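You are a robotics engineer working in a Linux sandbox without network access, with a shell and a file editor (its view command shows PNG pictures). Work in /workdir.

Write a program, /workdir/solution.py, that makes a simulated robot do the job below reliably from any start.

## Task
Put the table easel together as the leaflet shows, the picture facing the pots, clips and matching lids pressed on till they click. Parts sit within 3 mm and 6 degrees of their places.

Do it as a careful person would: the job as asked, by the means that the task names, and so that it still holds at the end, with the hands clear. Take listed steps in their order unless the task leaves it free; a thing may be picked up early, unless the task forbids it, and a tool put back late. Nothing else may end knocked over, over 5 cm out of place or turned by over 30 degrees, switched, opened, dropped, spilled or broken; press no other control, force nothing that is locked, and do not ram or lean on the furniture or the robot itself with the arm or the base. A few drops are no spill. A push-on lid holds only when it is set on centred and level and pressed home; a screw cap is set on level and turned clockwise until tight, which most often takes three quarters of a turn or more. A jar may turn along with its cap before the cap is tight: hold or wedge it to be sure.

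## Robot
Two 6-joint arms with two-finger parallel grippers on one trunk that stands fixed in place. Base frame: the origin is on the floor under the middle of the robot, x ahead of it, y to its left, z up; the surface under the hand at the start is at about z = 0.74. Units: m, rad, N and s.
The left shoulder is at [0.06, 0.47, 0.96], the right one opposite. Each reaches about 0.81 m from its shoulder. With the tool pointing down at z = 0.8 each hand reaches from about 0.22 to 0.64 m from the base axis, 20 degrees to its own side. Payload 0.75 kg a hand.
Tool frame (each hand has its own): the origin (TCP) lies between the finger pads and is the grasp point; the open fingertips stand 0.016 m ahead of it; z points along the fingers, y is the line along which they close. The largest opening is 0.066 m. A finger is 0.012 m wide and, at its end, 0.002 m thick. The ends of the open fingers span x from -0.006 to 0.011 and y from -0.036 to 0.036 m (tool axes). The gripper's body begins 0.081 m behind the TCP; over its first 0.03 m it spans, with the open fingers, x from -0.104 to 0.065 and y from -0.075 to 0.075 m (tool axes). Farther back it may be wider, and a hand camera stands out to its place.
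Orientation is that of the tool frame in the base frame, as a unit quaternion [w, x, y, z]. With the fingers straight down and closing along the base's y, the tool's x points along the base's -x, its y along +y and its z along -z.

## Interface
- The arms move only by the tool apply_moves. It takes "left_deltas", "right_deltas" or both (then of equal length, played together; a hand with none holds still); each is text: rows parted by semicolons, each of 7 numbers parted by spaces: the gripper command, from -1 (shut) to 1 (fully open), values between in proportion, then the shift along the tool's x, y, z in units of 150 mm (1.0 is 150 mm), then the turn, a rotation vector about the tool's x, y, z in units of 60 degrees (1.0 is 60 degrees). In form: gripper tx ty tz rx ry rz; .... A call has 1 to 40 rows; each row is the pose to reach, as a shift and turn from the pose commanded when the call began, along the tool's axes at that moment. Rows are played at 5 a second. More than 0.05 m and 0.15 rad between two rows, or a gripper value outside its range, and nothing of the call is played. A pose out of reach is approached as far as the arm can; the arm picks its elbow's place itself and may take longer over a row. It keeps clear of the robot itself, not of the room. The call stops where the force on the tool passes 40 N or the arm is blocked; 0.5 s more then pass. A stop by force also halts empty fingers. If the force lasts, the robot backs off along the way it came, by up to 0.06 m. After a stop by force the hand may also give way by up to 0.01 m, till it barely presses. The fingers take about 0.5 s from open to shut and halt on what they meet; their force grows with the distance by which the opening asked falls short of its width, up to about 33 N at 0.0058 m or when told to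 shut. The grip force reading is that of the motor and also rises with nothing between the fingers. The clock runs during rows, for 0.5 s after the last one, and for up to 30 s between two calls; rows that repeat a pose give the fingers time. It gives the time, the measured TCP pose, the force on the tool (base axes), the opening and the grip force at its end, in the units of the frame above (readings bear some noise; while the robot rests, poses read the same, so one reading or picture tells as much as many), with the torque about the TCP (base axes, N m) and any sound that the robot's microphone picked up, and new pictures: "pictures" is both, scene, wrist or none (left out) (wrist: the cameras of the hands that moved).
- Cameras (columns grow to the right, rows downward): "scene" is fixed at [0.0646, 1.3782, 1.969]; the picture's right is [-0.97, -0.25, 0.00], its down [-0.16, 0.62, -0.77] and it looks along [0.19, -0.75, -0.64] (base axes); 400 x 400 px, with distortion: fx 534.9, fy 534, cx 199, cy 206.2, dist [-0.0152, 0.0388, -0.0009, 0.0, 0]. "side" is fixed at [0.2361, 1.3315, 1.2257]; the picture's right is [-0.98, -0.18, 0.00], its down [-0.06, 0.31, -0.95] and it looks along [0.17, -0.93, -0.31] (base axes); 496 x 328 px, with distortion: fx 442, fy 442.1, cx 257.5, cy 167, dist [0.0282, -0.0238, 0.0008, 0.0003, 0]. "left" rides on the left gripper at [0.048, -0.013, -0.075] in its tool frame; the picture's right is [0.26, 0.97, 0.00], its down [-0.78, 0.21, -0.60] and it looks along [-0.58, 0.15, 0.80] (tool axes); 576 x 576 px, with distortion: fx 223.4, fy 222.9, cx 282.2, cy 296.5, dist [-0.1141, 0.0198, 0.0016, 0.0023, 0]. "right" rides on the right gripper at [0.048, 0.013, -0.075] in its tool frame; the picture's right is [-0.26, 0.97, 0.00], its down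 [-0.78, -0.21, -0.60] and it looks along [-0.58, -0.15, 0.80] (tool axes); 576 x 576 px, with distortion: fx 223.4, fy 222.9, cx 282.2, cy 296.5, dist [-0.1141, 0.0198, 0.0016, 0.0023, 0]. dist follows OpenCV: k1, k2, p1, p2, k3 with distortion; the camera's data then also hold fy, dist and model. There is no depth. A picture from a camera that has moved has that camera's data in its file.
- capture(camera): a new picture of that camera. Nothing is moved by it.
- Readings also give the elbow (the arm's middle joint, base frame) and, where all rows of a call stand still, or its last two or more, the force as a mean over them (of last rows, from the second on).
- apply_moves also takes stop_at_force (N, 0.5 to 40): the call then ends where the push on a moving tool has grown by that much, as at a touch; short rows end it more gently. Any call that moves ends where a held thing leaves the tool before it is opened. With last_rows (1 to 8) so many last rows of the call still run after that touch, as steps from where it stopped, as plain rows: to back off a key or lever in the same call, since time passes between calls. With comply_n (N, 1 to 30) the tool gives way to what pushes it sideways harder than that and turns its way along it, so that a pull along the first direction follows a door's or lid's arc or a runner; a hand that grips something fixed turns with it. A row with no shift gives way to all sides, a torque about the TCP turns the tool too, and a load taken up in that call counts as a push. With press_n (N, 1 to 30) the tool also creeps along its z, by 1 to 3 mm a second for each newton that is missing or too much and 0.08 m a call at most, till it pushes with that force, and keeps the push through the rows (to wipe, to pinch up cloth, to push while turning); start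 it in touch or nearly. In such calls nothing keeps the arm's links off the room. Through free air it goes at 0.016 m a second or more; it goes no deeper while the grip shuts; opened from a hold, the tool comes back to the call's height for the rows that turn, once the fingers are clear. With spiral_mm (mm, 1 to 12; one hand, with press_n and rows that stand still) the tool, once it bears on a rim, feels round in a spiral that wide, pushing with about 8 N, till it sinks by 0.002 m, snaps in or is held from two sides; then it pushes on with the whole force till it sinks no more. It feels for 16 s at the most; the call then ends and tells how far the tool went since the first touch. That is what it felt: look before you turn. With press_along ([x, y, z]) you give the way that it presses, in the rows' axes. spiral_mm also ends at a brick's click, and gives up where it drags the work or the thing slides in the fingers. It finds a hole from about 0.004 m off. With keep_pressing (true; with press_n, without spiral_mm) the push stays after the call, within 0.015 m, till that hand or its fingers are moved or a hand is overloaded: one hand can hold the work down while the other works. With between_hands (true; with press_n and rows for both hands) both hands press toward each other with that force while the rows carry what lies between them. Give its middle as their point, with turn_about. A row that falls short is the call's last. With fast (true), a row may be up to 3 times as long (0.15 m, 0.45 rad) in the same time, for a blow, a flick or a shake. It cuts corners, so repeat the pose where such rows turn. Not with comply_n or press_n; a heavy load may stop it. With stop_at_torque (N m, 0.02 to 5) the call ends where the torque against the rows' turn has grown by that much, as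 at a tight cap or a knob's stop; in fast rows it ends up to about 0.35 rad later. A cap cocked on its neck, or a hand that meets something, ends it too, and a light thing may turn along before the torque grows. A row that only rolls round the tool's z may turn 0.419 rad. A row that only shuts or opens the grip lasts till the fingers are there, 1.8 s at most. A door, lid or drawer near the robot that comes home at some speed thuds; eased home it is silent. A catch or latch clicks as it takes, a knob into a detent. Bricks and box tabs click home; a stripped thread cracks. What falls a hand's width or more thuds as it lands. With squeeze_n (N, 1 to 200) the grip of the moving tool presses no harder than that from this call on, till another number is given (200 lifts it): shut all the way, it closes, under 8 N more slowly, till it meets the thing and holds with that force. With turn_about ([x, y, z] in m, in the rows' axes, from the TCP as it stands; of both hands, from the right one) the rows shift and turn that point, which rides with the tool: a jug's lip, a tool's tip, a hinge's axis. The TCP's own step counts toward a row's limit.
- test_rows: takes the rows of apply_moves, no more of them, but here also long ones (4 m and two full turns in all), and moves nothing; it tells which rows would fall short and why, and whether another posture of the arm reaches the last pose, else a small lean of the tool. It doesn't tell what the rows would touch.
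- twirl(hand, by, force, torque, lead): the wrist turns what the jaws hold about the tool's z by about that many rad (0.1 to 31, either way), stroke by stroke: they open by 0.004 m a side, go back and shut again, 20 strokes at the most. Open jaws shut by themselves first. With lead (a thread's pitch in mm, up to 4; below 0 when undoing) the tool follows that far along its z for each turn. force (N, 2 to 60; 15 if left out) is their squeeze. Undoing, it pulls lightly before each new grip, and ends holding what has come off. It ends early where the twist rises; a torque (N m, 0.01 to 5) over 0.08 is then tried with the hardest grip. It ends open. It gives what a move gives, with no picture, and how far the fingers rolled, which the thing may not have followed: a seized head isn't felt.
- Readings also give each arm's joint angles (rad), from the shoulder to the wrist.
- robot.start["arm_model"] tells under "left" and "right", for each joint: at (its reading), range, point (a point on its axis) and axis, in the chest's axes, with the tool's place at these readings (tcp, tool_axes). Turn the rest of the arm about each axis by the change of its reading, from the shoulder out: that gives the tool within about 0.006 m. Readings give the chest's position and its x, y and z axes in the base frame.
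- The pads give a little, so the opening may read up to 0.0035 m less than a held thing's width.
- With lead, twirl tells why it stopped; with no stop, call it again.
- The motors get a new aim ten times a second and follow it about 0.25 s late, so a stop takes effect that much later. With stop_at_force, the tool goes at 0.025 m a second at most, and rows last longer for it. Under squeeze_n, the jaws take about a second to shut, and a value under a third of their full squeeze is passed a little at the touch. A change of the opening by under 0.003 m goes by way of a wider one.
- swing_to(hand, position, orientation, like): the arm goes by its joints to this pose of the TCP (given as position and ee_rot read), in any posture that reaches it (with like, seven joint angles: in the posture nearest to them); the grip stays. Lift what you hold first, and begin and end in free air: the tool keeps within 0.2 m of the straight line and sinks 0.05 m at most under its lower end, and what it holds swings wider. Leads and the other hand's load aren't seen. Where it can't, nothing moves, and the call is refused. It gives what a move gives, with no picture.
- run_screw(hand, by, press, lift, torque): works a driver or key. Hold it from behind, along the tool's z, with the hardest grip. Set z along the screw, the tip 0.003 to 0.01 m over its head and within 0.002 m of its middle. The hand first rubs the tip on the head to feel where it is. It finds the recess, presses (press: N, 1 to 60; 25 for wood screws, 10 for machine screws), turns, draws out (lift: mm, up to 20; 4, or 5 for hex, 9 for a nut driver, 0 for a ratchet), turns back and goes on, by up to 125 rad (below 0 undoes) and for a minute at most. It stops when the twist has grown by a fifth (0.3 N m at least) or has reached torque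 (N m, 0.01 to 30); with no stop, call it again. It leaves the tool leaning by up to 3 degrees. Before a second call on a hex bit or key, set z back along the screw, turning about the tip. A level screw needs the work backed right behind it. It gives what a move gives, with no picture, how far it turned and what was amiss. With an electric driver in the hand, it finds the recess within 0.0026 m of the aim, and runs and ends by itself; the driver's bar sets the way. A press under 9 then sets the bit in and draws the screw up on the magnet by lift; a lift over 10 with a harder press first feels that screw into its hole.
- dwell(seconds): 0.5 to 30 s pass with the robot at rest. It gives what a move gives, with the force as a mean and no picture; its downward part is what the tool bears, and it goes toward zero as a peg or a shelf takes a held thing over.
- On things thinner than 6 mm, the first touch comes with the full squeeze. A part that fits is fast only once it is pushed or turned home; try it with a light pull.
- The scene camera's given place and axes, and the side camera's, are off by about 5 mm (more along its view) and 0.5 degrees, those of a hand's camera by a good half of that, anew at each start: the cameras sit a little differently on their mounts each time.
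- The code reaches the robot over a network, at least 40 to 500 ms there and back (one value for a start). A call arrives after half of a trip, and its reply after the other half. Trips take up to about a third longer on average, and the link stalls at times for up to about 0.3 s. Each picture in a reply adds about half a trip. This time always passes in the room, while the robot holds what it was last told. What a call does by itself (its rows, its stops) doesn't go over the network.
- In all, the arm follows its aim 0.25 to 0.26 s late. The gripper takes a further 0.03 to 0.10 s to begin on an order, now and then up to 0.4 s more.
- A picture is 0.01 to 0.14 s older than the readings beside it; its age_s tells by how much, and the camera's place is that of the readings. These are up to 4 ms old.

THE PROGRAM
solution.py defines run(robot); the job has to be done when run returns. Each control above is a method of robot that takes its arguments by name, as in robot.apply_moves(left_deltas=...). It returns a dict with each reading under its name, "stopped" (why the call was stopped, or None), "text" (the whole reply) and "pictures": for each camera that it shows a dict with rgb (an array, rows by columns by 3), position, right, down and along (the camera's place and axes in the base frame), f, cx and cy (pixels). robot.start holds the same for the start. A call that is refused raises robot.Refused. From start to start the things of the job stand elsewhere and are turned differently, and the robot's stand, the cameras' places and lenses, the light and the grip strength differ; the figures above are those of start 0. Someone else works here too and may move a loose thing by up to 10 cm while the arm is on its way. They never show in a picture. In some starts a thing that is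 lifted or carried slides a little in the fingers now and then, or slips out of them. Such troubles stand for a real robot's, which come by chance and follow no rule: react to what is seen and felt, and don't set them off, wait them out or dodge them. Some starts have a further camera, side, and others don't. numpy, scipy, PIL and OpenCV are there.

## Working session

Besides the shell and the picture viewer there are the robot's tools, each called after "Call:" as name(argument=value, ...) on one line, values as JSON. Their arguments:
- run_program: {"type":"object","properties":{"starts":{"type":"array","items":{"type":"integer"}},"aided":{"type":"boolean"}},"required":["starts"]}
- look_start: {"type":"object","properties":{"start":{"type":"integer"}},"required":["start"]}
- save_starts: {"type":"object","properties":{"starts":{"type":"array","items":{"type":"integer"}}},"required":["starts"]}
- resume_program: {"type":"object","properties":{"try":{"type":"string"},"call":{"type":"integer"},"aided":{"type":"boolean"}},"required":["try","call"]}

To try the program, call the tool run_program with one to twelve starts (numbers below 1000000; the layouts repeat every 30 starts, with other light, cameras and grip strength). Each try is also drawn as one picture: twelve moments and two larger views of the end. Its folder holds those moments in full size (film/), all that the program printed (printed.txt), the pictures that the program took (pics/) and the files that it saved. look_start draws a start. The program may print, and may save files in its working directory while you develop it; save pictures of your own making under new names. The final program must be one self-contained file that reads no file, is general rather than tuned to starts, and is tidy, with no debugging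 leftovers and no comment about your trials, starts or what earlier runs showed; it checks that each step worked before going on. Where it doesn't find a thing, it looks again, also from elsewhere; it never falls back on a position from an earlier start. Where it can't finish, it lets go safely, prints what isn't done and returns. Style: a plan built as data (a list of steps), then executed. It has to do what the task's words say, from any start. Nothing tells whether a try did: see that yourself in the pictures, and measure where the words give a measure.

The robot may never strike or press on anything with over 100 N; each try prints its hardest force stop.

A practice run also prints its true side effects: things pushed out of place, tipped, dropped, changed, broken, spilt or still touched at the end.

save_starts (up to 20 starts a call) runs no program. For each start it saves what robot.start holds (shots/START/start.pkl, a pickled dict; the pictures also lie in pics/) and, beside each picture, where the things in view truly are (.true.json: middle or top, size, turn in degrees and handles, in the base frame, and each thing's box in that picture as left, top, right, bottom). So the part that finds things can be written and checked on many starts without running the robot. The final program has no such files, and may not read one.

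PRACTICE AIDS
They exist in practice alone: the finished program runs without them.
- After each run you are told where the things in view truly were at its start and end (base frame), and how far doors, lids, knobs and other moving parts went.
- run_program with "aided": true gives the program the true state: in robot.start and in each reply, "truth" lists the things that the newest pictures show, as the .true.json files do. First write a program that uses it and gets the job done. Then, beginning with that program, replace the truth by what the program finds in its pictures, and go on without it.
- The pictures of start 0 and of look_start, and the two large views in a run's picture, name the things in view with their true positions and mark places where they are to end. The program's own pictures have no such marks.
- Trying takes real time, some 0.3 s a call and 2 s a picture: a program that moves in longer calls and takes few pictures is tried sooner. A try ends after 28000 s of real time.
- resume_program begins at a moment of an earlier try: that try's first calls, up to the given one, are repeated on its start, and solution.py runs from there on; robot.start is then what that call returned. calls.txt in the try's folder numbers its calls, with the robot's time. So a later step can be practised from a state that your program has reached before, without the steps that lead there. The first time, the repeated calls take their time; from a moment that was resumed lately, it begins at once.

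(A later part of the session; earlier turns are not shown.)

```bash
cd /workdir && cat src/a_pose.py src/b_kin.py src/c_shape.py src/d_parts.py
```

```text
"""Puts the table easel together.

The hand cameras find every part by fitting its known shape to colours and edges. The arms are calibrated
against the easel's base, the base is turned to where both arms reach it, and each part is then picked up,
lined up over its place under both hand cameras, pressed home and checked.
"""
import copy
import itertools
from dataclasses import dataclass

import cv2
import numpy as np
from scipy.ndimage import gaussian_filter1d
from scipy.optimize import least_squares
from scipy.sparse import csr_matrix
from scipy.sparse.csgraph import dijkstra
from scipy.spatial import cKDTree
from scipy.spatial.distance import cdist
from scipy.spatial.transform import Rotation

MM = 1e-3
DEG = np.pi / 180
TABLE = 0.74
X, Y, Z = np.eye(3)
norm = np.linalg.norm
RANDOM = np.random.default_rng(0)


class Trouble(Exception):
    """A step did not go as planned."""


# ---------------------------------------------------------------- poses (4 x 4 matrices, single or stacked)

def pose(place=(0, 0, 0), turn=(0, 0, 0)):
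    """The pose with this origin and rotation vector."""
    place, turn = np.broadcast_arrays(np.asarray(place, float), np.asarray(turn, float))
    T = np.zeros(place.shape[:-1] + (4, 4))
    T[..., :3, :3] = Rotation.from_rotvec(turn.reshape(-1, 3).copy()).as_matrix().reshape(place.shape + (3,))
    T[..., :3, 3] = place
    T[..., 3, 3] = 1
    return T


def spin(axis, angle):
    return pose(turn=np.multiply.outer(angle, axis))


def frame(place, x, y, z):
    T = np.eye(4)
    u, _, v = np.linalg.svd(np.column_stack([x, y, z]))
    T[:3, :3], T[:3, 3] = u @ v, place
    return T


def inv(T):
    return np.linalg.inv(T)


def apply(T, points):
    return points @ np.swapaxes(T[..., :3, :3], -1, -2) + T[..., None, :3, 3]


def nudge(T, twist):
    """T shifted, and turned about its own origin, along the outer axes."""
    out = pose(turn=twist[..., 3:]) @ T
    out[..., :3, 3] = T[..., :3, 3] + twist[..., :3]
    return out


def shifted(T, by):
    return pose(by) @ T


def twist_to(A, B):
    """The twist that nudges A to B."""
    turn = Rotation.from_matrix(B[..., :3, :3] @ np.swapaxes(A[..., :3, :3], -1, -2)).as_rotvec()
    return np.concatenate([B[..., :3, 3] - A[..., :3, 3], turn], -1)


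def apart(A, B):
    """Distance and angle between two poses."""
    twist = twist_to(A, B)
    return norm(twist[..., :3], axis=-1), norm(twist[..., 3:], axis=-1)


def yaw_of(T):
    return np.arctan2(T[..., 1, 0], T[..., 0, 0])


def wrap(angle):
    return (angle + np.pi) % (2 * np.pi) - np.pi


def unit(v):
    return v / (norm(v, axis=-1, keepdims=True) + 1e-12)


def dot(a, b):
    return (a * b).sum(-1)


def spread(shift, turn):
    """Standard deviations of a pose, from mm and degrees (one number or three each)."""
    return np.r_[np.broadcast_to(shift, 3) * MM, np.broadcast_to(turn, 3) * DEG]


# ---------------------------------------------------------------- the arms' kinematics

UPPER_ARM, FOREARM, HAND = np.hypot(0.3, 0.05955), 0.3, 0.1998
ELBOW_BEND = np.arctan2(0.05955, 0.3)
LOWEST = np.array([-2.9, -1.6, 0.2, -2.3, 0.22, -2.9])
HIGHEST = np.array([2.9, 1.15, 2.9, 2.3, 2.08, 2.9])
REACH = 0.585


def turned(axis, angle):
    """Like spin about a base axis, but quicker for many angles."""
    T = np.zeros(np.shape(angle) + (4, 4)) + np.eye(4)
    i, j = (axis + 1) % 3, (axis + 2) % 3
    T[..., i, i] = T[..., j, j] = np.cos(angle)
    T[..., j, i] = np.sin(angle)
    T[..., i, j] = -np.sin(angle)
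    return T


class Chain:
    """An ideal arm. Joint angles are the six that move; they may be stacked."""

    def __init__(self, side):
        self.side = side
        self.shoulder = np.array([0.06, 0.47 * side, 0.96])

    def links(self, q):
        """Poses of the turret, the forearm (at the elbow), the wrist and the tool."""
        q = np.moveaxis(q, -1, 0)
        turret = shifted(turned(2, -self.side * q[0]), self.shoulder)
        forearm = turret @ turned(1, q[1] + ELBOW_BEND) @ shifted(turned(1, q[2] - ELBOW_BEND), Z * UPPER_ARM)
        wrist = forearm @ shifted(turned(2, -self.side * q[3]), Z * FOREARM)
        return turret, forearm, wrist, wrist @ turned(1, q[4]) @ shifted(turned(2, -self.side * q[5]), Z * HAND)

    def tool(self, q):
        return self.links(q)[3]

    def stretch(self, T):
        return norm(T[..., :3, 3] - T[..., :3, 2] * HAND - self.shoulder, axis=-1)

    def joints(self, T):
        x, y, z = np.moveaxis(T[..., :3, 3] - T[..., :3, 2] * HAND - self.shoulder, -1, 0)
        span = self.stretch(T)
        corner = lambda near, far: np.arccos(np.clip((near ** 2 + span ** 2 - far ** 2) / (2 * near * span), -1, 1))
        heading, slope = np.arctan2(y, x), np.arctan2(np.hypot(x, y), z)
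        lift, fore = slope - corner(UPPER_ARM, FOREARM) - ELBOW_BEND, slope + corner(FOREARM, UPPER_ARM)
        M = turned(1, -fore) @ turned(2, -heading) @ T
        return np.stack([-self.side * heading, lift, fore - lift, -self.side * np.arctan2(M[..., 1, 2], M[..., 0, 2]),
                         np.arccos(np.clip(M[..., 2, 2], -1, 1)), -self.side * np.arctan2(M[..., 2, 1], -M[..., 2, 0])], -1)

    def levers(self, q):
        """The lever with which the arm's weight loads each joint."""
        turret, forearm, wrist, tool = self.links(q)
        elbow, joint, hand = forearm[..., :3, 3], wrist[..., :3, 3], wrist[..., :3, 3] + 0.09 * tool[..., :3, 2]
        ahead, moment = turret[..., :3, 0], np.cross(Z, hand - joint)
        out = np.zeros(np.shape(q))
        out[..., 1] = dot(0.4 * elbow + 0.3 * joint + 0.3 * hand - self.shoulder, ahead)
        out[..., 2] = dot((joint + hand) / 2 - elbow, ahead)
        out[..., 3] = -self.side * dot(moment, wrist[..., :3, 2])
        out[..., 4] = dot(moment, wrist[..., :3, 1])
        return out

    def rest_offset(self, q, direction):
        """Where soft joints with friction come to rest, relative to their command, after moving in a direction."""
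        levers = self.levers(q)
        middle = [0, 0.006, 0.007, 0, 0.0005, -0.0007] + levers * [0, 0.05, 0, 0.09, 0.03, 0]
        return middle - direction * ([0.003, 0.010, 0.009, 0.004, 0.0055, 0.0042] + levers * [0, 0.03, 0, 0, 0, 0])


# ---------------------------------------------------------------- shapes

class Shape:
    """A rigid shape, as points along its edges (to match with pictures) and triangles (to tell what hides what).

    It is drawn in mm and kept in m."""
    SPACING = 2.5

    def __init__(self):
        self.edges, self.facets = [], []

    def edge(self, a, b, normal, other, convex=True):
        count = max(1, int(norm(b - a) / self.SPACING))
        for t in (np.arange(count) + 0.5) / count:
            self.edges.append(np.r_[(a + t * (b - a)) * MM, unit(b - a), normal, other, convex, norm(b - a) / count * MM])

    def face(self, loop, normal, weight=1):
        """A fan of signed triangles, so that concave faces and holes need no cutting up."""
        fan = [(loop[0], b, c) for b, c in zip(loop[1:], loop[2:])]
        areas = np.array([np.cross(b - a, c - a) @ normal for a, b, c in fan])
        for (a, b, c), area in zip(fan, areas):
            if abs(area) > 1e-9:
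                self.facets.append(np.r_[a * MM, b * MM, c * MM, normal, weight * np.sign(area * areas.sum())])

    def prism(self, outline, axis, low, high, pocket=False, top=None):
        """An outline drawn out along an axis, where it may taper to `top`; a pocket is cut into the face at `high`."""
        up = np.eye(3)[axis]
        lower = np.insert(np.array(outline, float), axis, low, axis=1)
        upper = np.insert(np.array(outline if top is None else top, float), axis, high, axis=1)
        after = np.roll(lower, -1, 0)
        walls = unit(np.cross(after - lower, upper - lower)) * np.sign(np.cross(lower, after).sum(0) @ up) * (-1 if pocket else 1)
        self.face(upper, up, -1 if pocket else 1)
        self.face(lower, up if pocket else -up)
        for i in range(len(lower)):
            self.face(np.array([lower[i - 1], lower[i], upper[i], upper[i - 1]]), walls[i - 1])
            self.edge(upper[i - 1], upper[i], up, walls[i - 1])
            if not pocket:
                self.edge(lower[i - 1], lower[i], -up, walls[i - 1])
                self.edge(lower[i], upper[i], walls[i - 1], walls[i], (after[i] - lower[i]) @ walls[i - 1] < 0)
        return self

    def lathe(self, profile, count=32):
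        """A closed profile of (radius, height), going up on the outside, turned about z."""
        profile = np.array(profile, float)
        ring = lambda r, z, shift=0: np.insert(circle(0, 0, r, count, shift), 2, z, axis=1)
        steps = unit(np.roll(profile, -1, 0) - profile)
        normals = [ring(dz, -dr, 0.5) for dr, dz in steps]
        for k, (radius, height) in enumerate(profile):
            here, there = ring(radius, height), ring(*profile[(k + 1) % len(profile)])
            convex = steps[k - 1, 0] * steps[k, 1] > steps[k - 1, 1] * steps[k, 0]
            for i in range(count):
                if radius > 0 or norm(there[i, :2]) > 0:
                    self.face(np.array([here[i - 1], here[i], there[i], there[i - 1]]), normals[k][i - 1])
                if radius > 0:
                    self.edge(here[i - 1], here[i], normals[k - 1][i - 1], normals[k][i - 1], convex)
                if steps[k, 1] > 0.9 and radius > 0:
                    self.edge(here[i], there[i], normals[k][i - 1], normals[k][i])
        return self

    def paint(self, outline, axis, level, facing):
        """A border between two colours on a face."""
        loop = np.insert(np.array(outline, float), axis, level, axis=1)
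        for i in range(len(loop)):
            self.edge(loop[i - 1], loop[i], facing * np.eye(3)[axis], facing * np.eye(3)[axis], False)
        return self

    def done(self):
        edges, facets = np.array(self.edges), np.array(self.facets)
        self.points, self.tangents, self.normals, self.others = np.split(edges[:, :12], 4, 1)
        self.convex, self.lengths = edges[:, 12] > 0, edges[:, 13]
        bend = dot(self.normals, self.others)
        self.sharp = (bend < 0.6) | (bend > 0.99999)
        self.ranks = np.arange(len(edges)) * 0.618034 % 1
        self.corners, self.facing, self.weights = facets[:, :9].reshape(-1, 3, 3), facets[:, 9:12], facets[:, 12]
        self.low, self.high = self.corners.min((0, 1)), self.corners.max((0, 1))
        self.middle, self.radius = (self.low + self.high) / 2, norm(self.high - self.low) / 2
        return self

    def hides(self, eye, points):
        """Which points the shape hides from the eye (all in its own frame)."""
        rays = points - eye
        hidden = np.zeros(len(points), bool)
        near = norm(np.cross(unit(rays), self.middle - eye), axis=1) < self.radius
        if near.any():
            depth = dot(self.corners[:, 0] - eye, self.facing)
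            front = depth < 0
            a, b, c = np.moveaxis(self.corners[front] - eye, 1, 0)
            rays = rays[near]
            sides = [rays @ np.cross(u, v).T > 0 for u, v in ((a, b), (b, c), (c, a))]
            before = (rays - unit(rays) * 0.7 * MM) @ self.facing[front].T < depth[front]
            hidden[near] = ((sides[0] == sides[1]) & (sides[1] == sides[2]) & before) @ self.weights[front] > 0.5
        return hidden


def circle(x, y, radius, count=24, shift=0):
    angles = (np.arange(count) + shift) * 2 * np.pi / count
    return np.c_[x + radius * np.cos(angles), y + radius * np.sin(angles)]


def rectangle(x0, x1, y0, y1):
    return [(x0, y0), (x1, y0), (x1, y1), (x0, y1)]


def notch(start, end, rim, floor, chamfer):
    """The corners of a notch whose mouth is chamfered, in the order from start to end."""
    wide, deep = chamfer * np.sign(end - start), rim + chamfer * np.sign(floor - rim)
    return [(start - wide, rim), (start, deep), (start, floor), (end, floor), (end, deep), (end + wide, rim)]


# ---------------------------------------------------------------- the parts (drawn in mm)

def box(x0, x1, y0, y1, z0, z1, radius=0, tip=0):
    """A box, grown sideways by a radius and tipped about x: its pose, its half sizes and the radius."""
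    low, high = np.array([x0, y0, z0]) * MM, np.array([x1, y1, z1]) * MM
    return pose((low + high) / 2, X * tip * DEG), (high - low) / 2, radius * MM


def grips(points, closing, width, angles=range(-90, 91, 10)):
    """Tool poses that pinch these points, from above and leaning to either side, each with the width between the pads."""
    ahead = frame((0, 0, 0), np.cross(closing, -Z), closing, -Z) if abs(closing[2]) < 0.5 else frame((0, 0, 0), X, Z, -Y)
    return [(pose(np.array(point) * MM) @ ahead @ spin(Y, angle * DEG) @ spin(Z, flip) @ pose(-PINCH), width * MM)
            for point in points for angle in angles for flip in (0, np.pi)]


class Kind:
    """What is known of a sort of thing: its shape, its colour, boxes that enclose it, and how it can lie and be held."""

    def __init__(self, name, colour, shape, boxes, turns=1, lying=(), fitting=(), other=()):
        self.name, self.colour, self.shape, self.boxes = name, colour, shape.done(), boxes
        self.symmetries = spin(Z, np.arange(turns) * 2 * np.pi / turns)
        self.round = turns > 2
        stances = [np.eye(4)] + [pose(turn=np.array(turn) * DEG) for turn in lying]
        self.stances = [shifted(T, Z * (TABLE - apply(T, shape.points)[:, 2].min())) for T in stances]
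        self.grips = np.array([T for T, _ in [*fitting, *other]])
        self.widths = np.array([width for _, width in [*fitting, *other]])
        self.fitting = np.arange(len(self.grips)) < len(fitting)
        self.skin = shape.points[shape.ranks < shape.lengths / (12 * MM)]


def finger_section(sign, width, x0, x1, y0, y1):
    return rectangle(x0, x1, sign * (width / MM / 2 + y0), sign * (width / MM / 2 + y1))


def finger(sign, width):
    """The corners of a finger's blade and of its root, in the tool's frame."""
    layer = lambda z, *bounds: np.insert(finger_section(sign, width, *bounds), 2, z, axis=1) * MM
    return (np.vstack([layer(16, *BLADE_TIP), layer(-40, *BLADE_ROOT)]), np.vstack([layer(z, -28, 25, 6.5, 27.5) for z in (-39, -70)]))


def fingertips_shape():
    shape = Shape()
    for sign in (-1, 1):
        shape.prism(finger_section(sign, OPEN, *BLADE_ROOT), 2, -40, 16, top=finger_section(sign, OPEN, *BLADE_TIP))
    shape.edges = [edge for edge in shape.edges if edge[2] > -26 * MM]
    return shape


OPEN = 0.066
BLADE_TIP, BLADE_ROOT = (-2, 7.7, 0, 1.65), (-22.8, 18.8, 5.7, 26.5)
FINGERTIPS = Kind('fingertips', None, fingertips_shape(), [])
FINGERTIPS.shape.sharp[:] = False
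PINCH = np.array([2.8, 0, 11]) * MM
WELLS, PAINTS = (-75, 0, 75), ('yellow', 'red', 'brown')
SLOPE = 15 * DEG
ALL_ROUND = range(-180, 180, 15)


def base_shape():
    shape = Shape().prism(rectangle(-130, 130, -102.5, 102.5), 2, 0, 20)
    for x in (-90, 90):
        shape.prism(rectangle(x - 5, x + 5, 12, 72.6), 2, 6, 20, pocket=True)
    for x in WELLS:
        shape.prism(circle(x, -67.5, 21), 2, 8, 20, pocket=True).paint(circle(x, -67.5, 29), 2, 20, 1)
    return shape


def side_shape():
    tab = [(-16.5, 13), (-16.5, 3), (-13.5, 0), (40.4, 0), (43.4, 3), (43.4, 13)]
    top = [(63.5, 13), (50.3, 153), *notch(35.5, 25.4, 153, 140.8, 2), (4.3, 153)]
    foot = [(-26.6, 36.8), *notch(-37.5, -47.6, 36.8, 24.7, 2), (-63.5, 36.8), (-63.5, 13)]
    return Shape().prism(tab + top + foot, 0, -4.5, 4.5)


def rail_shape():
    bottom = [(-110, 0), *notch(-95.1, -84.9, 0, 10, 2), *notch(84.9, 95.1, 0, 10, 2), (110, 0)]
    return Shape().prism(bottom + [(110, 34), (-110, 34)], 1, -4.5, 4.5)


def picture_shape():
    top = [(105, 148), *notch(76, 44.3, 148, 143, 1.8), *notch(-44.3, -76, 148, 143, 1.8), (-105, 148)]
    shape = Shape().prism([(-105, 0), (105, 0)] + top, 1, -3, 3)
    for outline in rectangle(-97.5, 97.5, 9.5, 138.1), circle(-35, 84, 11.5), circle(39, 71.1, 9.1):
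        shape.paint(outline, 1, -3, -1)
    return shape


def rest_shape():
    bar = [(-75, 10), (75, 10), (75, 26), *[p for y in (52, 0, -52) for p in notch(y + 5, y - 5, 26, 14, 0.1)], (-75, 26)]
    return Shape().prism(rectangle(-75, 75, -75, 75), 2, 0, 10).prism(bar, 0, -70, -50).prism(bar, 0, 50, 70)


BASE = Kind('base', 'bright', base_shape(), [box(-130, 130, -102.5, 102.5, 0, 20)],
            other=grips([(-37.5, -67.5, 16), (37.5, -67.5, 16)], X, 33, range(-40, 41, 10)))
SIDE = Kind('side', 'green', side_shape(),
            [box(-4.5, 4.5, -63.5, 63.5, 13, 37), box(-4.5, 4.5, -16.5, 43.4, 0, 13), box(-4.5, 4.5, 4, 57, 37, 153),
             box(-4.5, 4.5, -11, 21, 31, 151, tip=-15), box(-4.5, 4.5, 40, 58, 14, 152, tip=5.4)],
            lying=[(0, 90, 0), (0, -90, 0)],
            fitting=grips([(0, 13.5, 80), (0, 13.5, 100), (0, 15, 120)], X, 9),
            other=grips([(0, 45, 60), (0, 35, 115), (0, -5, 35)], X, 9, ALL_ROUND)
            + grips([(0, 25, 130)], Y, 53, ALL_ROUND) + grips([(0, -30, 25)], Z, 24, ALL_ROUND))
RAIL = Kind('rail', 'orange', rail_shape(), [box(-110, 110, -4.5, 4.5, 0, 34)], 2, lying=[(90, 0, 0)],
            fitting=grips([(x, 0, 20) for x in (0, 20, 40, 60)], Y, 9) + grips([(x, 0, 17) for x in (0, 30)], Z, 34, ALL_ROUND),
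            other=grips([(90, 0, 20)], Y, 9) + grips([(65, 0, 17)], Z, 34, ALL_ROUND))
PICTURE = Kind('picture', 'pale', picture_shape(), [box(-105, 105, -3, 3, 0, 148)], lying=[(-90, 0, 0), (90, 0, 0)],
               fitting=grips([(x, 0, 132) for x in (-88, -30, 0, 30, 88)], Y, 6),
               other=grips([(-85, 0, 100), (85, 0, 100)], Y, 6, range(-120, 121, 15)))
CLIP = Kind('clip', 'grey', Shape().prism([(-9, 0), *notch(-3.4, 3.4, 0, 16, 2.3), (9, 0), (9, 30), (-9, 30)], 0, -15, 15),
            [box(-15, 15, -9, 9, 0, 30)], 2, lying=[(90, 0, 0), (0, 90, 0), (180, 0, 0)],
            fitting=grips([(0, 0, 20)], Y, 18),
            other=grips([(0, 0, 15)], Y, 18, ALL_ROUND) + grips([(0, 0, 20)], X, 30, ALL_ROUND) + grips([(0, 0, 15)], Z, 30, ALL_ROUND))
POT_SHAPE = Shape().lathe([(0, 0), (18, 0), (20, 2), (20, 35.3), (17.7, 35.3), (17.7, 44), (15, 44), (15, 37), (0, 37)])
LID_SHAPE = Shape().lathe([(18.5, 0), (22, 0), (22, 12.6), (7.2, 12.6), (7.2, 9), (18.5, 9)])
POTS = {colour: Kind(colour + ' pot', colour, POT_SHAPE, [box(0, 0, 0, 0, 0, 44, 20)], 24, lying=[(90, 0, 0)],
                     fitting=grips([(0, 0, 25)], Y, 40, range(-60, 61, 5)), other=grips([(0, 0, 18)], Y, 40, ALL_ROUND))
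        for colour in PAINTS}
LIDS = {colour: Kind(colour + ' lid', colour, LID_SHAPE, [box(0, 0, 0, 0, 0, 12.6, 22)], 24,
                     fitting=grips([(0, 0, 8.5)], Y, 44, range(-60, 61, 5)), other=grips([(0, 0, 6.3)], Y, 44, ALL_ROUND))
        for colour in PAINTS}
BLOCK = Kind('slotted block', 'brown', Shape().prism(rectangle(-70, 70, -57.5, 57.5), 2, 0, 30), [box(-70, 70, -57.5, 57.5, 0, 30)], 2)
REST = Kind('slotted rest', 'brown', rest_shape(), [box(-75, 75, -75, 75, 0, 14), box(-70, -50, -75, 75, 0, 26), box(50, 70, -75, 75, 0, 26)], 2)
LEAFLET = Kind('leaflet', 'pale', Shape().prism([(-96.5, 0), (-95.5, 0), (45, 265), (44, 265)], 0, -210, 210),
               [box(-210, 210, -29, -22, -18, 283, tip=-28), box(-210, 210, -90, 97, 0, 12), box(-210, 210, 0, 97, 0, 170)])


class Thing:
    """A thing on the table. Its pose is kept relative to what carries it: a hand, the base, or nothing."""

    def __init__(self, kind, T):
        self.kind, self.carrier, self.relative = kind, None, T

    @property
    def T(self):
        return self.relative if self.carrier is None else self.carrier.T @ self.relative

    @T.setter
    def T(self, T):
        self.relative = T if self.carrier is None else inv(self.carrier.T) @ T

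    def ride(self, carrier):
        T, self.carrier = self.T, carrier
        self.T = T

    def boxes(self, T=None):
        T = self.T if T is None else T
        return [(T @ place, half, radius) for place, half, radius in self.kind.boxes]


# ---------------------------------------------------------------- distances

TABLE_TOP = box(-2000, 2000, -2000, 2000, 0, TABLE / MM)
TRUNK = [box(-200, 178, -600, 600, 780, 842), box(60, 60, 470, 470, 830, 1000, 85), box(60, 60, -470, -470, 830, 1000, 85)]


def distances(points, solid):
    """Signed distances of points from a box."""
    T, half, radius = solid
    over = abs((points - T[:3, 3]) @ T[:3, :3]) - half
    x, y, z = over[..., 0], over[..., 1], over[..., 2]
    flat = np.hypot(np.maximum(x, 0), np.maximum(y, 0)) + np.minimum(np.maximum(x, y), 0) - radius
    return np.hypot(np.maximum(flat, 0), np.maximum(z, 0)) + np.minimum(np.maximum(flat, z), 0)


def clearance(centres, radii, boxes, enough=0.04):
    """For each set of balls, the least distance to any box, up to `enough`."""
    least = np.full(len(centres), enough)
    if len(centres):
        low, high = centres.min(1) - np.max(radii) - enough, centres.max(1) + np.max(radii) + enough
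        for solid in boxes:
            middle, extent = solid[0][:3, 3], abs(solid[0][:3, :3]) @ solid[1] + solid[2]
            near = ((low < middle + extent) & (high > middle - extent)).all(1) & (least > -0.02)
            if near.any():
                least[near] = np.minimum(least[near], (distances(centres[near], solid) - radii).min(1))
    return least


def hand_balls(width):
    """Balls (centre and radius) that fill the gripper, in the tool's frame, for one opening or several."""
    depth = np.array([0, 0.07, 0.15, 0.25, 0.37, 0.5, 0.65, 0.82, 1])[:, None]
    tips, roots = rectangle(-2, 7.7, 0, 1.7) + [(2.8, 0)], rectangle(-23, 21, 5.7, 26.5) + [(0, 5.7)]
    blade = np.vstack([np.r_[tip, 16, 0] + depth * np.r_[np.subtract(root, tip), -56, 0] for tip, root in zip(tips, roots)])
    jaw = np.vstack([blade, [(x, 17, z, 12) for x in (-19, -2, 15) for z in (-48, -66)], [(x, 28, -88, 15) for x in (-12, 12)]]) * MM
    jaw = jaw + np.multiply.outer(width, [[0, 0.5, 0, 0]])
    body = [(x, y, -97, 19) for x in (-17, 12) for y in (-40, -14, 14, 40)] + [(50, y, -93, 19) for y in (-14, 14)]
    body += [(x, y, z, 23) for x, z in ((-92, -116), (-70, -110)) for y in (-8, 8)]
    body += [(-46, 0, -120, 18), (0, 0, -130, 42), (0, 0, -170, 36), (0, 0, -205, 40)]
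    return np.concatenate([jaw, jaw * [1, -1, 1, 1], np.broadcast_to(np.array(body) * MM, jaw.shape[:-2] + (len(body), 4))], -2)
```

```bash
cd /workdir && cat src/e_view.py src/f_match.py src/f_seek.py
```

```text
# ---------------------------------------------------------------- pictures

TABLE_BLUE = np.array([130, 152, 178])
COLOURS = {  # hue (degrees), saturation and brightness, each from and to, in a light that makes the table TABLE_BLUE
    'blue': ((195, 255), (0.1, 0.5), (-0.8, 1)),
    'green': ((97, 135), (0.3, 3), (-3, 0.3)),
    'yellow': ((70, 100), (0.3, 5), (-1.2, 1)),
    'orange': ((25, 66), (0.5, 4), (-1.3, 1)),
    'red': ((-15, 20), (0.3, 4), (-1.5, 1)),
    'brown': ((10, 60), (0.07, 0.8), (-1.6, 0)),
    'grey': ((170, 290), (0, 0.3), (-3, -0.45)),
    'pale': ((10, 100), (0, 3), (-0.9, 1)),
    'bright': ((25, 100), (0, 0.7), (0, 1))}


def named_likeness(colour, levels):
    red, green, blue = np.moveaxis(levels, -1, 0)
    hues, saturations, brightnesses = COLOURS[colour]
    saturation, hue = np.hypot(red - green, green - blue), np.arctan2(green - blue, red - green) / DEG
    brightness = np.maximum(np.maximum(red, green), blue) - np.log(TABLE_BLUE[2], dtype=np.float32)
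    off_hue = np.maximum(abs((hue - sum(hues) / 2 + 180) % 360 - 180) - (hues[1] - hues[0]) / 2, 0) * DEG
    beyond = lambda value, low, high: value - np.clip(value, low, high)
    return np.exp(-(off_hue * saturation / (0.03 + 0.06 * saturation)) ** 2 - (beyond(saturation, *saturations) / 0.07) ** 2
                  - (beyond(brightness, *brightnesses) / 0.12) ** 2)


class View:
    """A picture with its camera's lens and pose."""

    def __init__(self, picture):
        self.rgb, self.T, self.blue = np.ascontiguousarray(picture['rgb']), np.eye(4), TABLE_BLUE
        self.focal = np.array([picture['f'], picture.get('fy', picture['f'])])
        self.centre = np.array([picture['cx'], picture['cy']]) - 0.7
        self.lens = np.array(picture['dist'], float)
        self.size = np.array(self.rgb.shape[1::-1])
        self.free = np.ones(self.rgb.shape[:2], np.uint8)

    def project(self, points, T=None):
        """Pixels of points; those behind the camera or far to its side land outside the picture."""
        T = self.T if T is None else T
        local = (points - T[:3, 3]) @ T[:3, :3]
        depth = np.maximum(local[..., 2], np.hypot(local[..., 0], local[..., 1]) / 2.5 + 1e-9)
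        x, y = local[..., 0] / depth, local[..., 1] / depth
        k1, k2, p1, p2, k3 = self.lens
        r = x * x + y * y
        gain = 1 + r * (k1 + r * (k2 + r * k3))
        bent = [x * gain + 2 * p1 * x * y + p2 * (r + 2 * x * x), y * gain + p1 * (r + 2 * y * y) + 2 * p2 * x * y]
        return np.stack(bent, -1) * self.focal + self.centre

    def shows(self, pixels, border=4):
        inside = ((pixels > border) & (pixels < self.size - 1 - border)).all(-1)
        column, row = np.moveaxis(np.where(inside[..., None], pixels + 0.5, 0).astype(int), -1, 0)
        return inside & (self.free[row, column] > 0)

    def colours(self, points):
        """The colours at those points that the picture shows, and which these are."""
        pixels = self.project(points)
        shown = self.shows(pixels)
        column, row = (pixels[shown] + 0.5).astype(int).T
        return self.rgb[row, column], shown

    def likeness(self, colour, rgb):
        """How much colours of this picture are like a named one, from 0 to 1; overexposed ones may be brighter than they read."""
        levels = np.log((np.maximum(rgb, 0, dtype=np.float32) + 4) * (TABLE_BLUE / (self.blue + 4)).astype(np.float32))
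        likeness, clipped = named_likeness(colour, levels), (rgb > 249).any(-1)
        for more in ((0.3, 0.3, 0), (0.45, 0.15, 0), (0.15, 0.1, 0)):
            likeness[clipped] = np.maximum(likeness[clipped], named_likeness(colour, levels[clipped] + (rgb[clipped] > 249) * more))
        return likeness

    def outline(self, shape, T, blockers=(), spacing=4):
        """The visible edge points of a shape: their numbers, pixels, normals in the picture, and which lie on its rim."""
        eye = apply(inv(T), self.T[:3, 3])[0]
        sight = eye - shape.points
        front, other = dot(shape.normals, sight) > 0, dot(shape.others, sight) > 0
        rim = (front != other) & shape.convex
        length = shape.lengths * norm(np.cross(shape.tangents, sight), axis=1) / dot(sight, sight) * self.focal[0]
        chosen = np.flatnonzero((rim | front & other & shape.sharp) & (shape.ranks < length / spacing))
        chosen = chosen[self.shows(self.project(apply(T, shape.points[chosen])))]
        for body, place in [(shape, T), *blockers]:
            local = apply(inv(place), np.vstack([self.T[:3, 3], apply(T, shape.points[chosen])]))
            chosen = chosen[~body.hides(local[0], local[1:])]
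        points = shape.points[chosen]
        pixels = self.project(apply(T, points))
        along = unit(self.project(apply(T, points + shape.tangents[chosen] * 1e-5)) - pixels)
        normals = along[:, ::-1] * [1, -1]
        outward = np.cross(shape.tangents[chosen], sight[chosen])
        outward *= np.sign(dot(outward, shape.normals[chosen] + shape.others[chosen]))[:, None]
        normals[dot(normals, self.project(apply(T, points + outward * 1e-4)) - pixels) < 0] *= -1
        past = points + unit(outward) * norm(sight[chosen], axis=1)[:, None] / self.focal[0]
        return chosen, pixels, normals, rim[chosen] & ~shape.hides(eye, eye + 3 * (past - eye))

    def peaks(self, colour, pixels, normals, rim, reach):
        """Edges along each normal, per half pixel: their exact offsets, and from 0 to 1 how well they suit a thing of this colour."""
        steps = np.arange(-np.ceil(reach) - 2, np.ceil(reach) + 2.1, 0.5)
        lines, across = pixels[:, None] + normals[:, None] * steps[:, None], normals[:, None, ::-1] * [1, -1]
        profiles = sum(cv2.remap(self.rgb, (lines + k * across).astype(np.float32), None, cv2.INTER_CUBIC,
                                 borderMode=cv2.BORDER_REPLICATE).astype(np.float32) for k in (-1, 0, 1)) / 3
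        slope = norm(gaussian_filter1d(profiles, 1.3, axis=1, order=1), axis=2)[:, 3:-3] * 2
        before, here, after = slope[:, :-2], slope[:, 1:-1], slope[:, 2:]
        exact = steps[4:-4] + np.clip(0.25 * (before - after) / np.minimum(before - 2 * here + after, -1e-6), -0.3, 0.3)
        strength = ((here >= before) & (here > after) & (here > 3)) * here ** 2 / (here ** 2 + 45)
        if colour not in (None, 'pale', 'bright'):
            likeness = self.likeness(colour, profiles)
            inside, outside = np.maximum(likeness[:, :-8], likeness[:, 2:-6]), likeness[:, 8:]
            strength *= 0.25 + 0.75 * np.where(rim[:, None], inside * (1 - 0.4 * outside), np.maximum(inside, outside))
        return exact, strength

    def hide(self, points):
        """Takes the hull of these points out of what the picture shows."""
        pixels = self.project(points[(points - self.T[:3, 3]) @ self.T[:3, 2] > 0])
        if len(pixels) > 2:
            hull = cv2.convexHull(pixels.astype(np.int32))
            cv2.polylines(cv2.fillConvexPoly(self.free, hull, 0), [hull], True, 0, 9)

    def hide_balls(self, centres, radii):
        ranges = norm(centres - self.T[:3, 3], axis=1)
        ahead = (centres - self.T[:3, 3]) @ self.T[:3, 2] > 0.4 * ranges
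        for pixel, radius in zip(self.project(centres[ahead]), (radii / ranges)[ahead] * self.focal[0]):
            cv2.circle(self.free, pixel.astype(int).tolist(), int(1.15 * radius) + 2, 0, -1)


# ---------------------------------------------------------------- fitting shapes to pictures

def edge_points(view, kind, T, blockers, origin):
    """A thing's edge points in a picture, without those that could be mixed up with a parallel edge close by: their
    pixels and normals, which lie on its rim, and how far each moves along its normal per twist about an origin."""
    index, pixels, normals, rim = view.outline(kind.shape, T, blockers)
    i, j = cKDTree(pixels).query_pairs(4.5, output_type='ndarray').T
    gap = abs(dot(pixels[i] - pixels[j], normals[i]))
    close = (gap > 0.5) & (gap < 2.8) & (abs(dot(normals[i], normals[j])) > 0.95)
    keep = rim | ~np.isin(np.arange(len(index)), np.r_[i[close], j[close]])
    points, pixels, normals = apply(T, kind.shape.points[index[keep]]), pixels[keep], normals[keep]
    slope = np.stack([dot(view.project(points + axis * 1e-6) - pixels, normals) * 1e6 for axis in np.eye(3)], 1)
    return pixels, normals, rim[keep], np.hstack([slope, np.cross(points - origin, slope)])


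def search(slopes, exact, strength, sd, count=240):
    """The twist under which most edge points meet an edge of the picture.

    Many guesses each pair one point after another with an edge, taking next a point that they are still unsure
    of; now and then the guesses that fit all points best replace the others."""
    reach = (strength.shape[1] - 1) / 4
    twists, covariances = np.zeros((count, 6)), np.tile(np.diag(sd ** 2), (count, 1, 1))
    each, points = np.arange(count), np.arange(len(slopes))
    for blur in (5, 3.5, 2.5, 2):
        for _ in range(5):
            offered = RANDOM.integers(len(slopes), size=(count, 7))
            pulls = slopes[offered] @ covariances
            variances = dot(pulls, slopes[offered]) + 1.2
            best = each, variances.argmax(1)
            point, pull, variance = offered[best], pulls[best], variances[best][:, None]
            surprise = exact[point] - dot(slopes[point], twists)[:, None]
            odds = np.cumsum(strength[point] ** 2 * np.exp(-surprise ** 2 / variance / 2), 1)
            drawn = (odds < RANDOM.random((count, 1)) * (odds[:, -1:] + 0.08)).sum(1)
            gain = pull / variance * (drawn < odds.shape[1])[:, None]
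            twists += gain * surprise[each, np.minimum(drawn, odds.shape[1] - 1)][:, None]
            covariances -= gain[:, :, None] * pull[:, None]
        table = np.pad(strength, ((0, 0), (12, 12)))
        table = np.max([np.roll(table, k, 1) * np.exp(-(k / blur) ** 2) for k in range(-6, 7)], 0)
        columns = np.clip(np.rint((twists @ slopes.T + reach) * 2 + 12).astype(int), 0, table.shape[1] - 1)
        merit = table[points, columns].mean(1) - 0.004 * ((twists / sd) ** 2).sum(1)
        keep = np.argsort(-merit)[each % (count // 5)]
        twists, covariances = twists[keep], covariances[keep]
    return twists[0]


def match(views, parts, sd, blockers=(), pivot=None):
    """The motion that brings the edges of some parts (kind and pose) onto those of the pictures.

    It is sought within a few standard deviations, which hold in the pivot's frame, or else about the first part's origin."""
    start = pivot = pose(parts[0][1][:3, 3]) if pivot is None else pivot
    for scale in (1, 0.4, 0.16):
        motion = pivot @ inv(start)
        bodies = [(kind.shape, motion @ T) for kind, T in parts]
        seen = [(view, kind, edge_points(view, kind, motion @ T, [*blockers, *bodies[:k], *bodies[k + 1:]], pivot[:3, 3]))
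                for view in views for k, (kind, T) in enumerate(parts)]
        slopes = np.vstack([points[3] for *_, points in seen]) @ np.kron(np.eye(2), pivot[:3, :3])
        if len(slopes) < 10:
            break
        reach = min(2.2 * np.percentile(norm(slopes * sd * scale, axis=1), 80), 40) + 2
        if scale == 1 or reach > 5:
            peaks = [view.peaks(kind.colour, *points[:3], reach) for view, kind, points in seen if len(points[0])]
            pivot = pivot @ nudge(np.eye(4), search(slopes, *np.hstack(peaks), sd * scale))
    return pivot @ inv(start)


class Sighting:
    """A thing fitted to one picture from a pose that is nearly right: how well it fits, and what that tells about its pose."""

    def __init__(self, view, kind, T, sd, blockers=()):
        self.view, self.camera, self.T, self.quality, self.count = view, view.T, T, 0, 0
        for reach in (2.5, 1.6):
            pixels, normals, rim, slopes = edge_points(view, kind, self.T, blockers, self.T[:3, 3])
            if len(pixels) < 10:
                return
            exact, strength = view.peaks(kind.colour, pixels, normals, rim, reach)
            nearest = np.arange(len(pixels)), (strength * np.exp(-(exact / reach) ** 2)).argmax(1)
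            offsets, strength, twist = exact[nearest], strength[nearest], np.zeros(6)
            for _ in range(4):
                weights = strength / (1 + ((offsets - slopes @ twist) * 3 / reach) ** 2)
                information, pull = slopes.T * weights @ slopes, slopes.T * weights @ offsets
                twist = np.linalg.solve(information + np.diag(sd ** -2), pull + twist_to(self.T, T) / sd ** 2)
            self.T = nudge(self.T, twist)
        self.count = len(pixels)
        self.quality = np.mean(np.minimum(strength * 2, 1) * np.exp(-((offsets - slopes @ twist) / 1.1) ** 2))
        self.covariance = np.linalg.inv(information + np.diag(spread(100, 100) ** -2))
        self.best = self.covariance @ (pull - information @ twist)
        self.weigh(spread(0.05, 0.02))

    def weigh(self, slack):
        """Prepares `misfit` for a camera whose pose is unsure by so much."""
        lever = np.eye(6)
        lever[:3, 3:] = np.cross(self.T[:3, 3] - self.camera[:3, 3], np.eye(3))
        self.root = np.linalg.inv(np.linalg.cholesky(self.covariance + lever * slack ** 2 @ lever.T))
        return self

    def misfit(self, camera, T):
        """How far the picture disagrees with the camera and the thing being at these poses, in standard deviations."""
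        return self.root @ (twist_to(self.T, self.camera @ inv(camera) @ T) - self.best)


def adjust(spreads, misfits):
    """The corrections, each about as large as its spread, under which the misfits are least."""
    sd = np.array(spreads)
    fit = least_squares(lambda x: np.concatenate([x, *misfits(x.reshape(sd.shape) * sd)]), np.zeros(sd.size),
                        loss='soft_l1', f_scale=2, ftol=1e-3, max_nfev=15, x_scale=10)
    return fit.x.reshape(sd.shape) * sd


def locate(views, kind, T, sd, blockers=()):
    """The pose near T that fits several pictures best, its quality from 0 to 1, and how many edge points tell so."""
    found = match(views, [(kind, T)], sd, blockers) @ T
    slack = spread(1, 0.2)
    sightings = [Sighting(view, kind, found, np.minimum(sd, spread(1.5, 1)), blockers) for view in views]
    sightings = [sighting.weigh(slack) for sighting in sightings if sighting.count]
    if not sightings:
        return T, 0, 0
    counts = np.array([sighting.count for sighting in sightings])
    quality = np.average([sighting.quality for sighting in sightings], weights=np.sqrt(counts))
    twist, = adjust([sd], lambda x: [sighting.misfit(sighting.camera, nudge(T, x[0])) for sighting in sightings])
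    return nudge(T, twist), quality, counts.sum()


# ---------------------------------------------------------------- finding things anywhere on the table

CELL = 5 * MM
GRID = np.stack(np.meshgrid(np.arange(0.1, 1.1, CELL), np.arange(-0.8, 0.8, CELL), [TABLE], indexing='ij'), -1)[:, :, 0]
LEVELS = np.array([6, 16, 28, 40, 70, 110]) * MM


def blockers_of(things):
    return [(thing.kind.shape, thing.T) for thing in things]


def clearest(views, kind, T, blockers, most=4):
    """Those few views that show most of a thing."""
    counts = np.array([len(view.outline(kind.shape, T, blockers)[0]) for view in views])
    return [views[k] for k in np.argsort(-counts)[:most] if counts[k] >= max(10, counts.max() / 4)]


def collide(one, other):
    """Whether two things would be in each other; parts may sit in slots and wells."""
    slotted = {one.kind, other.kind} & {BASE, BLOCK, REST} or one.carrier or other.carrier
    return clearance(apply(one.T, one.kind.skin)[None], 0, other.boxes())[0] < (-0.018 if slotted else -0.004)


def painted(views, colour, T, points, facing):
    """How much these points on a face have this colour, in the views that see that face."""
    views = [view for view in views if (view.T[:3, 3] - apply(T, points)[0]) @ T[:3, :3] @ facing > 0]
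    return np.concatenate([[0], *[view.likeness(colour, view.colours(apply(T, points))[0]) for view in views]]).mean()


def front_shown(views, kind, T):
    return painted(views, 'yellow', T, np.insert(circle(-35, 84, 19), 1, -3, axis=1) * MM, -Y) if kind is PICTURE else 0


class Evidence:
    """Maps of an area of the table, at several heights, of how well the pictures agree on a colour."""

    def __init__(self, views, known=(), area=np.ones(GRID.shape[:2], bool)):
        self.views, self.known, self.area, self.samples = views, list(known), area, {}

    def sample(self, view, level, pale):
        """Cells that a view shows at a height with the table behind them (for pale things, the bare table), and their colours."""
        if (view, level, pale) not in self.samples:
            cells, eye = np.flatnonzero(self.area), view.T[:3, 3]
            points = GRID.reshape(-1, 3)[cells] + Z * level
            landing = eye + (points - eye) * (eye[2] - TABLE) / max(eye[2] - TABLE - level, 0.01)
            i, j = np.clip(np.rint((landing - GRID[0, 0])[:, :2] / CELL).astype(int), 0, np.subtract(self.area.shape, 1)).T
            keep = np.flatnonzero(self.area[i, j] & view.shows(view.project(points)))
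            for thing in self.known:
                if pale or thing.kind.shape.high[2] > 0.1:
                    local = apply(inv(thing.T), np.vstack([eye, (landing if pale else points)[keep]]))
                    keep = keep[~thing.kind.shape.hides(local[0], local[1:])]
            self.samples[view, level, pale] = cells[keep].astype(np.int32), view.colours(points[keep])[0]
        return self.samples[view, level, pale]

    def of(self, colour, level):
        total, weight = np.zeros(self.area.size), np.full(self.area.size, 0.2)
        for view in self.views:
            cells, rgb = self.sample(view, level, colour == 'pale')
            rays = view.T[:3, 3] - GRID.reshape(-1, 3)[cells] - Z * level
            worth = abs(rays[:, 2]) / (0.2 + norm(rays, axis=1)) ** 2
            total[cells] += worth * view.likeness(colour, rgb)
            weight[cells] += worth
        agreed = (total / weight).reshape(self.area.shape).astype(np.float32)
        for solid in [solid for thing in self.known for solid in thing.boxes()]:
            agreed[distances(GRID + Z * level, solid) < 4 * MM] = 0
        return agreed

    def table(self):
        """The cells that belong to the table."""
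        blue = cv2.morphologyEx((self.of('blue', 0) > 0.5).astype(np.uint8), cv2.MORPH_OPEN, np.ones((5, 5)))
        _, labels, sizes, _ = cv2.connectedComponentsWithStats(blue)
        cells = np.argwhere(blue * (sizes[labels, cv2.CC_STAT_AREA] > 1500))
        if not len(cells):
            raise Trouble('the table is not in view')
        corners = cv2.boxPoints(cv2.minAreaRect(cells[:, ::-1].astype(np.int32)))
        return cv2.erode(cv2.fillConvexPoly(np.zeros_like(blue), np.rint(corners).astype(np.int32), 1), np.ones((5, 5))) > 0

    def guesses(self, kind):
        """The poses at which a thing's colour fills its outline and stops there, each after its score, best first."""
        reach = np.arange(-int(kind.shape.radius / CELL) - 5, int(kind.shape.radius / CELL) + 6) * CELL
        patch = np.stack(np.meshgrid(reach, reach, [TABLE], indexing='ij'), -1)[:, :, 0]
        found = []
        for lying, stance in enumerate(kind.stances):
            height = 0.02 if kind is LEAFLET else apply(stance, kind.skin)[:, 2].max() - TABLE
            levels = {LEVELS[abs(LEVELS - share * height).argmin()] for share in (0.35, 0.75)}
            maps = {level: self.of(kind.colour, level) for level in levels}
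            turns = 1 if lying else len(kind.symmetries)
            poses = spin(Z, np.arange(0, 360 / turns, 15 if turns > 2 else 10) * DEG) @ stance
            poses = shifted(poses, -apply(poses, kind.shape.middle)[:, 0] * [1, 1, 0])
            scores = np.zeros((len(poses), *GRID.shape[:2]), np.float32)
            for (score, T), level in itertools.product(zip(scores, poses), levels):
                gap = np.min([distances(patch + Z * min(level, height), solid) for solid in Thing(kind, T).boxes()], 0)
                inside, around = gap < 2.5 * MM, (gap > 10 * MM) & (gap < 24 * MM)
                score += cv2.filter2D(maps[level], -1, inside / inside.sum() - 0.8 * around / around.sum()) / len(levels)
            best = scores.max(0)
            for i, j in np.argwhere((best == cv2.dilate(best, np.ones((7, 7)))) & (best > 0.12)):
                T = shifted(poses[scores[:, i, j].argmax()], GRID[i, j] * [1, 1, 0])
                found.append((best[i, j] - 0.06 * bool(lying), T))
        if kind is PICTURE:
            rests = [thing.T for thing in self.known if thing.kind is REST] or [T for _, T in self.guesses(REST)[:1]]
            found += [(0.7, T @ spin(Z, turn * np.pi / 2) @ pose((0, 0.052, 0.004))) for T in rests for turn in range(4)]
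        return sorted(found, key=lambda guess: -guess[0])

    def find(self, kind, tries=9):
        """A thing of this kind that is not known yet, or None."""
        blockers, results = blockers_of(self.known), []
        for score, guess in self.guesses(kind)[:tries]:
            for T in ways_round(kind, guess):
                T, sd = self.seated(kind, T)
                views = clearest(self.views, kind, T, blockers)
                if views:
                    T, quality, count = locate(views, kind, T, sd, blockers)
                    T, quality, count = locate(views, kind, T, sd / 2, blockers) if 0.4 < quality < 0.8 else (T, quality, count)
                    if quality > 0.48 and not any(collide(Thing(kind, T), thing) for thing in self.known):
                        results.append((quality + 0.3 * score - 3 / count + 0.15 * front_shown(views, kind, T), len(results), T))
            if results and max(results)[0] > 0.95:
                break
        if results and max(results)[0] > 0.68:
            self.known.append(Thing(kind, max(results)[2]))
            self.known[-1].quality = sorted(r[0] for r in results)[::-1]  # DEV
            return self.known[-1]

    def seated(self, kind, T):
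        """A guess lifted onto what may bear it, and how unsure it is."""
        if kind in (SIDE, PICTURE, RAIL):
            return shifted(T, Z * 0.01), spread([*(8 + 14 * abs(T[:2, 0]) * (kind is not SIDE)), 8], [4, 4, 6])
        if kind is LEAFLET:
            return T, spread([15, 15, 2], [0.5, 0.5, 5])
        middle = apply(T, kind.shape.middle)[0]
        floors = [apply(thing.T, thing.kind.skin)[:, 2].max() for thing in self.known if thing.kind in (BASE, BLOCK, REST)
                  and distances(np.r_[middle[:2], TABLE + 0.005], thing.boxes()[0]) < 0]
        return (shifted(T, Z * (max(floors) - TABLE)), spread(7, [5, 5, 10])) if floors else (T, spread([6, 6, 1.5], [0.7, 0.7, 10]))


def ways_round(kind, T):
    """The poses of a thing that fill the same outline as T."""
    about_middle = lambda turn: T @ pose(kind.shape.middle) @ turn @ pose(-kind.shape.middle)
    if kind is RAIL and abs(T[2, 2]) > 0.7:
        return [T, about_middle(spin(X, np.pi))]
    if kind.round and abs(T[2, 2]) > 0.7:
        return [T, about_middle(spin(X, np.pi))] if kind in LIDS.values() else [T]
    return [T, about_middle(spin(T[2, :3], np.pi / (2 if kind in (CLIP, BLOCK, REST) else 1)))]
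```

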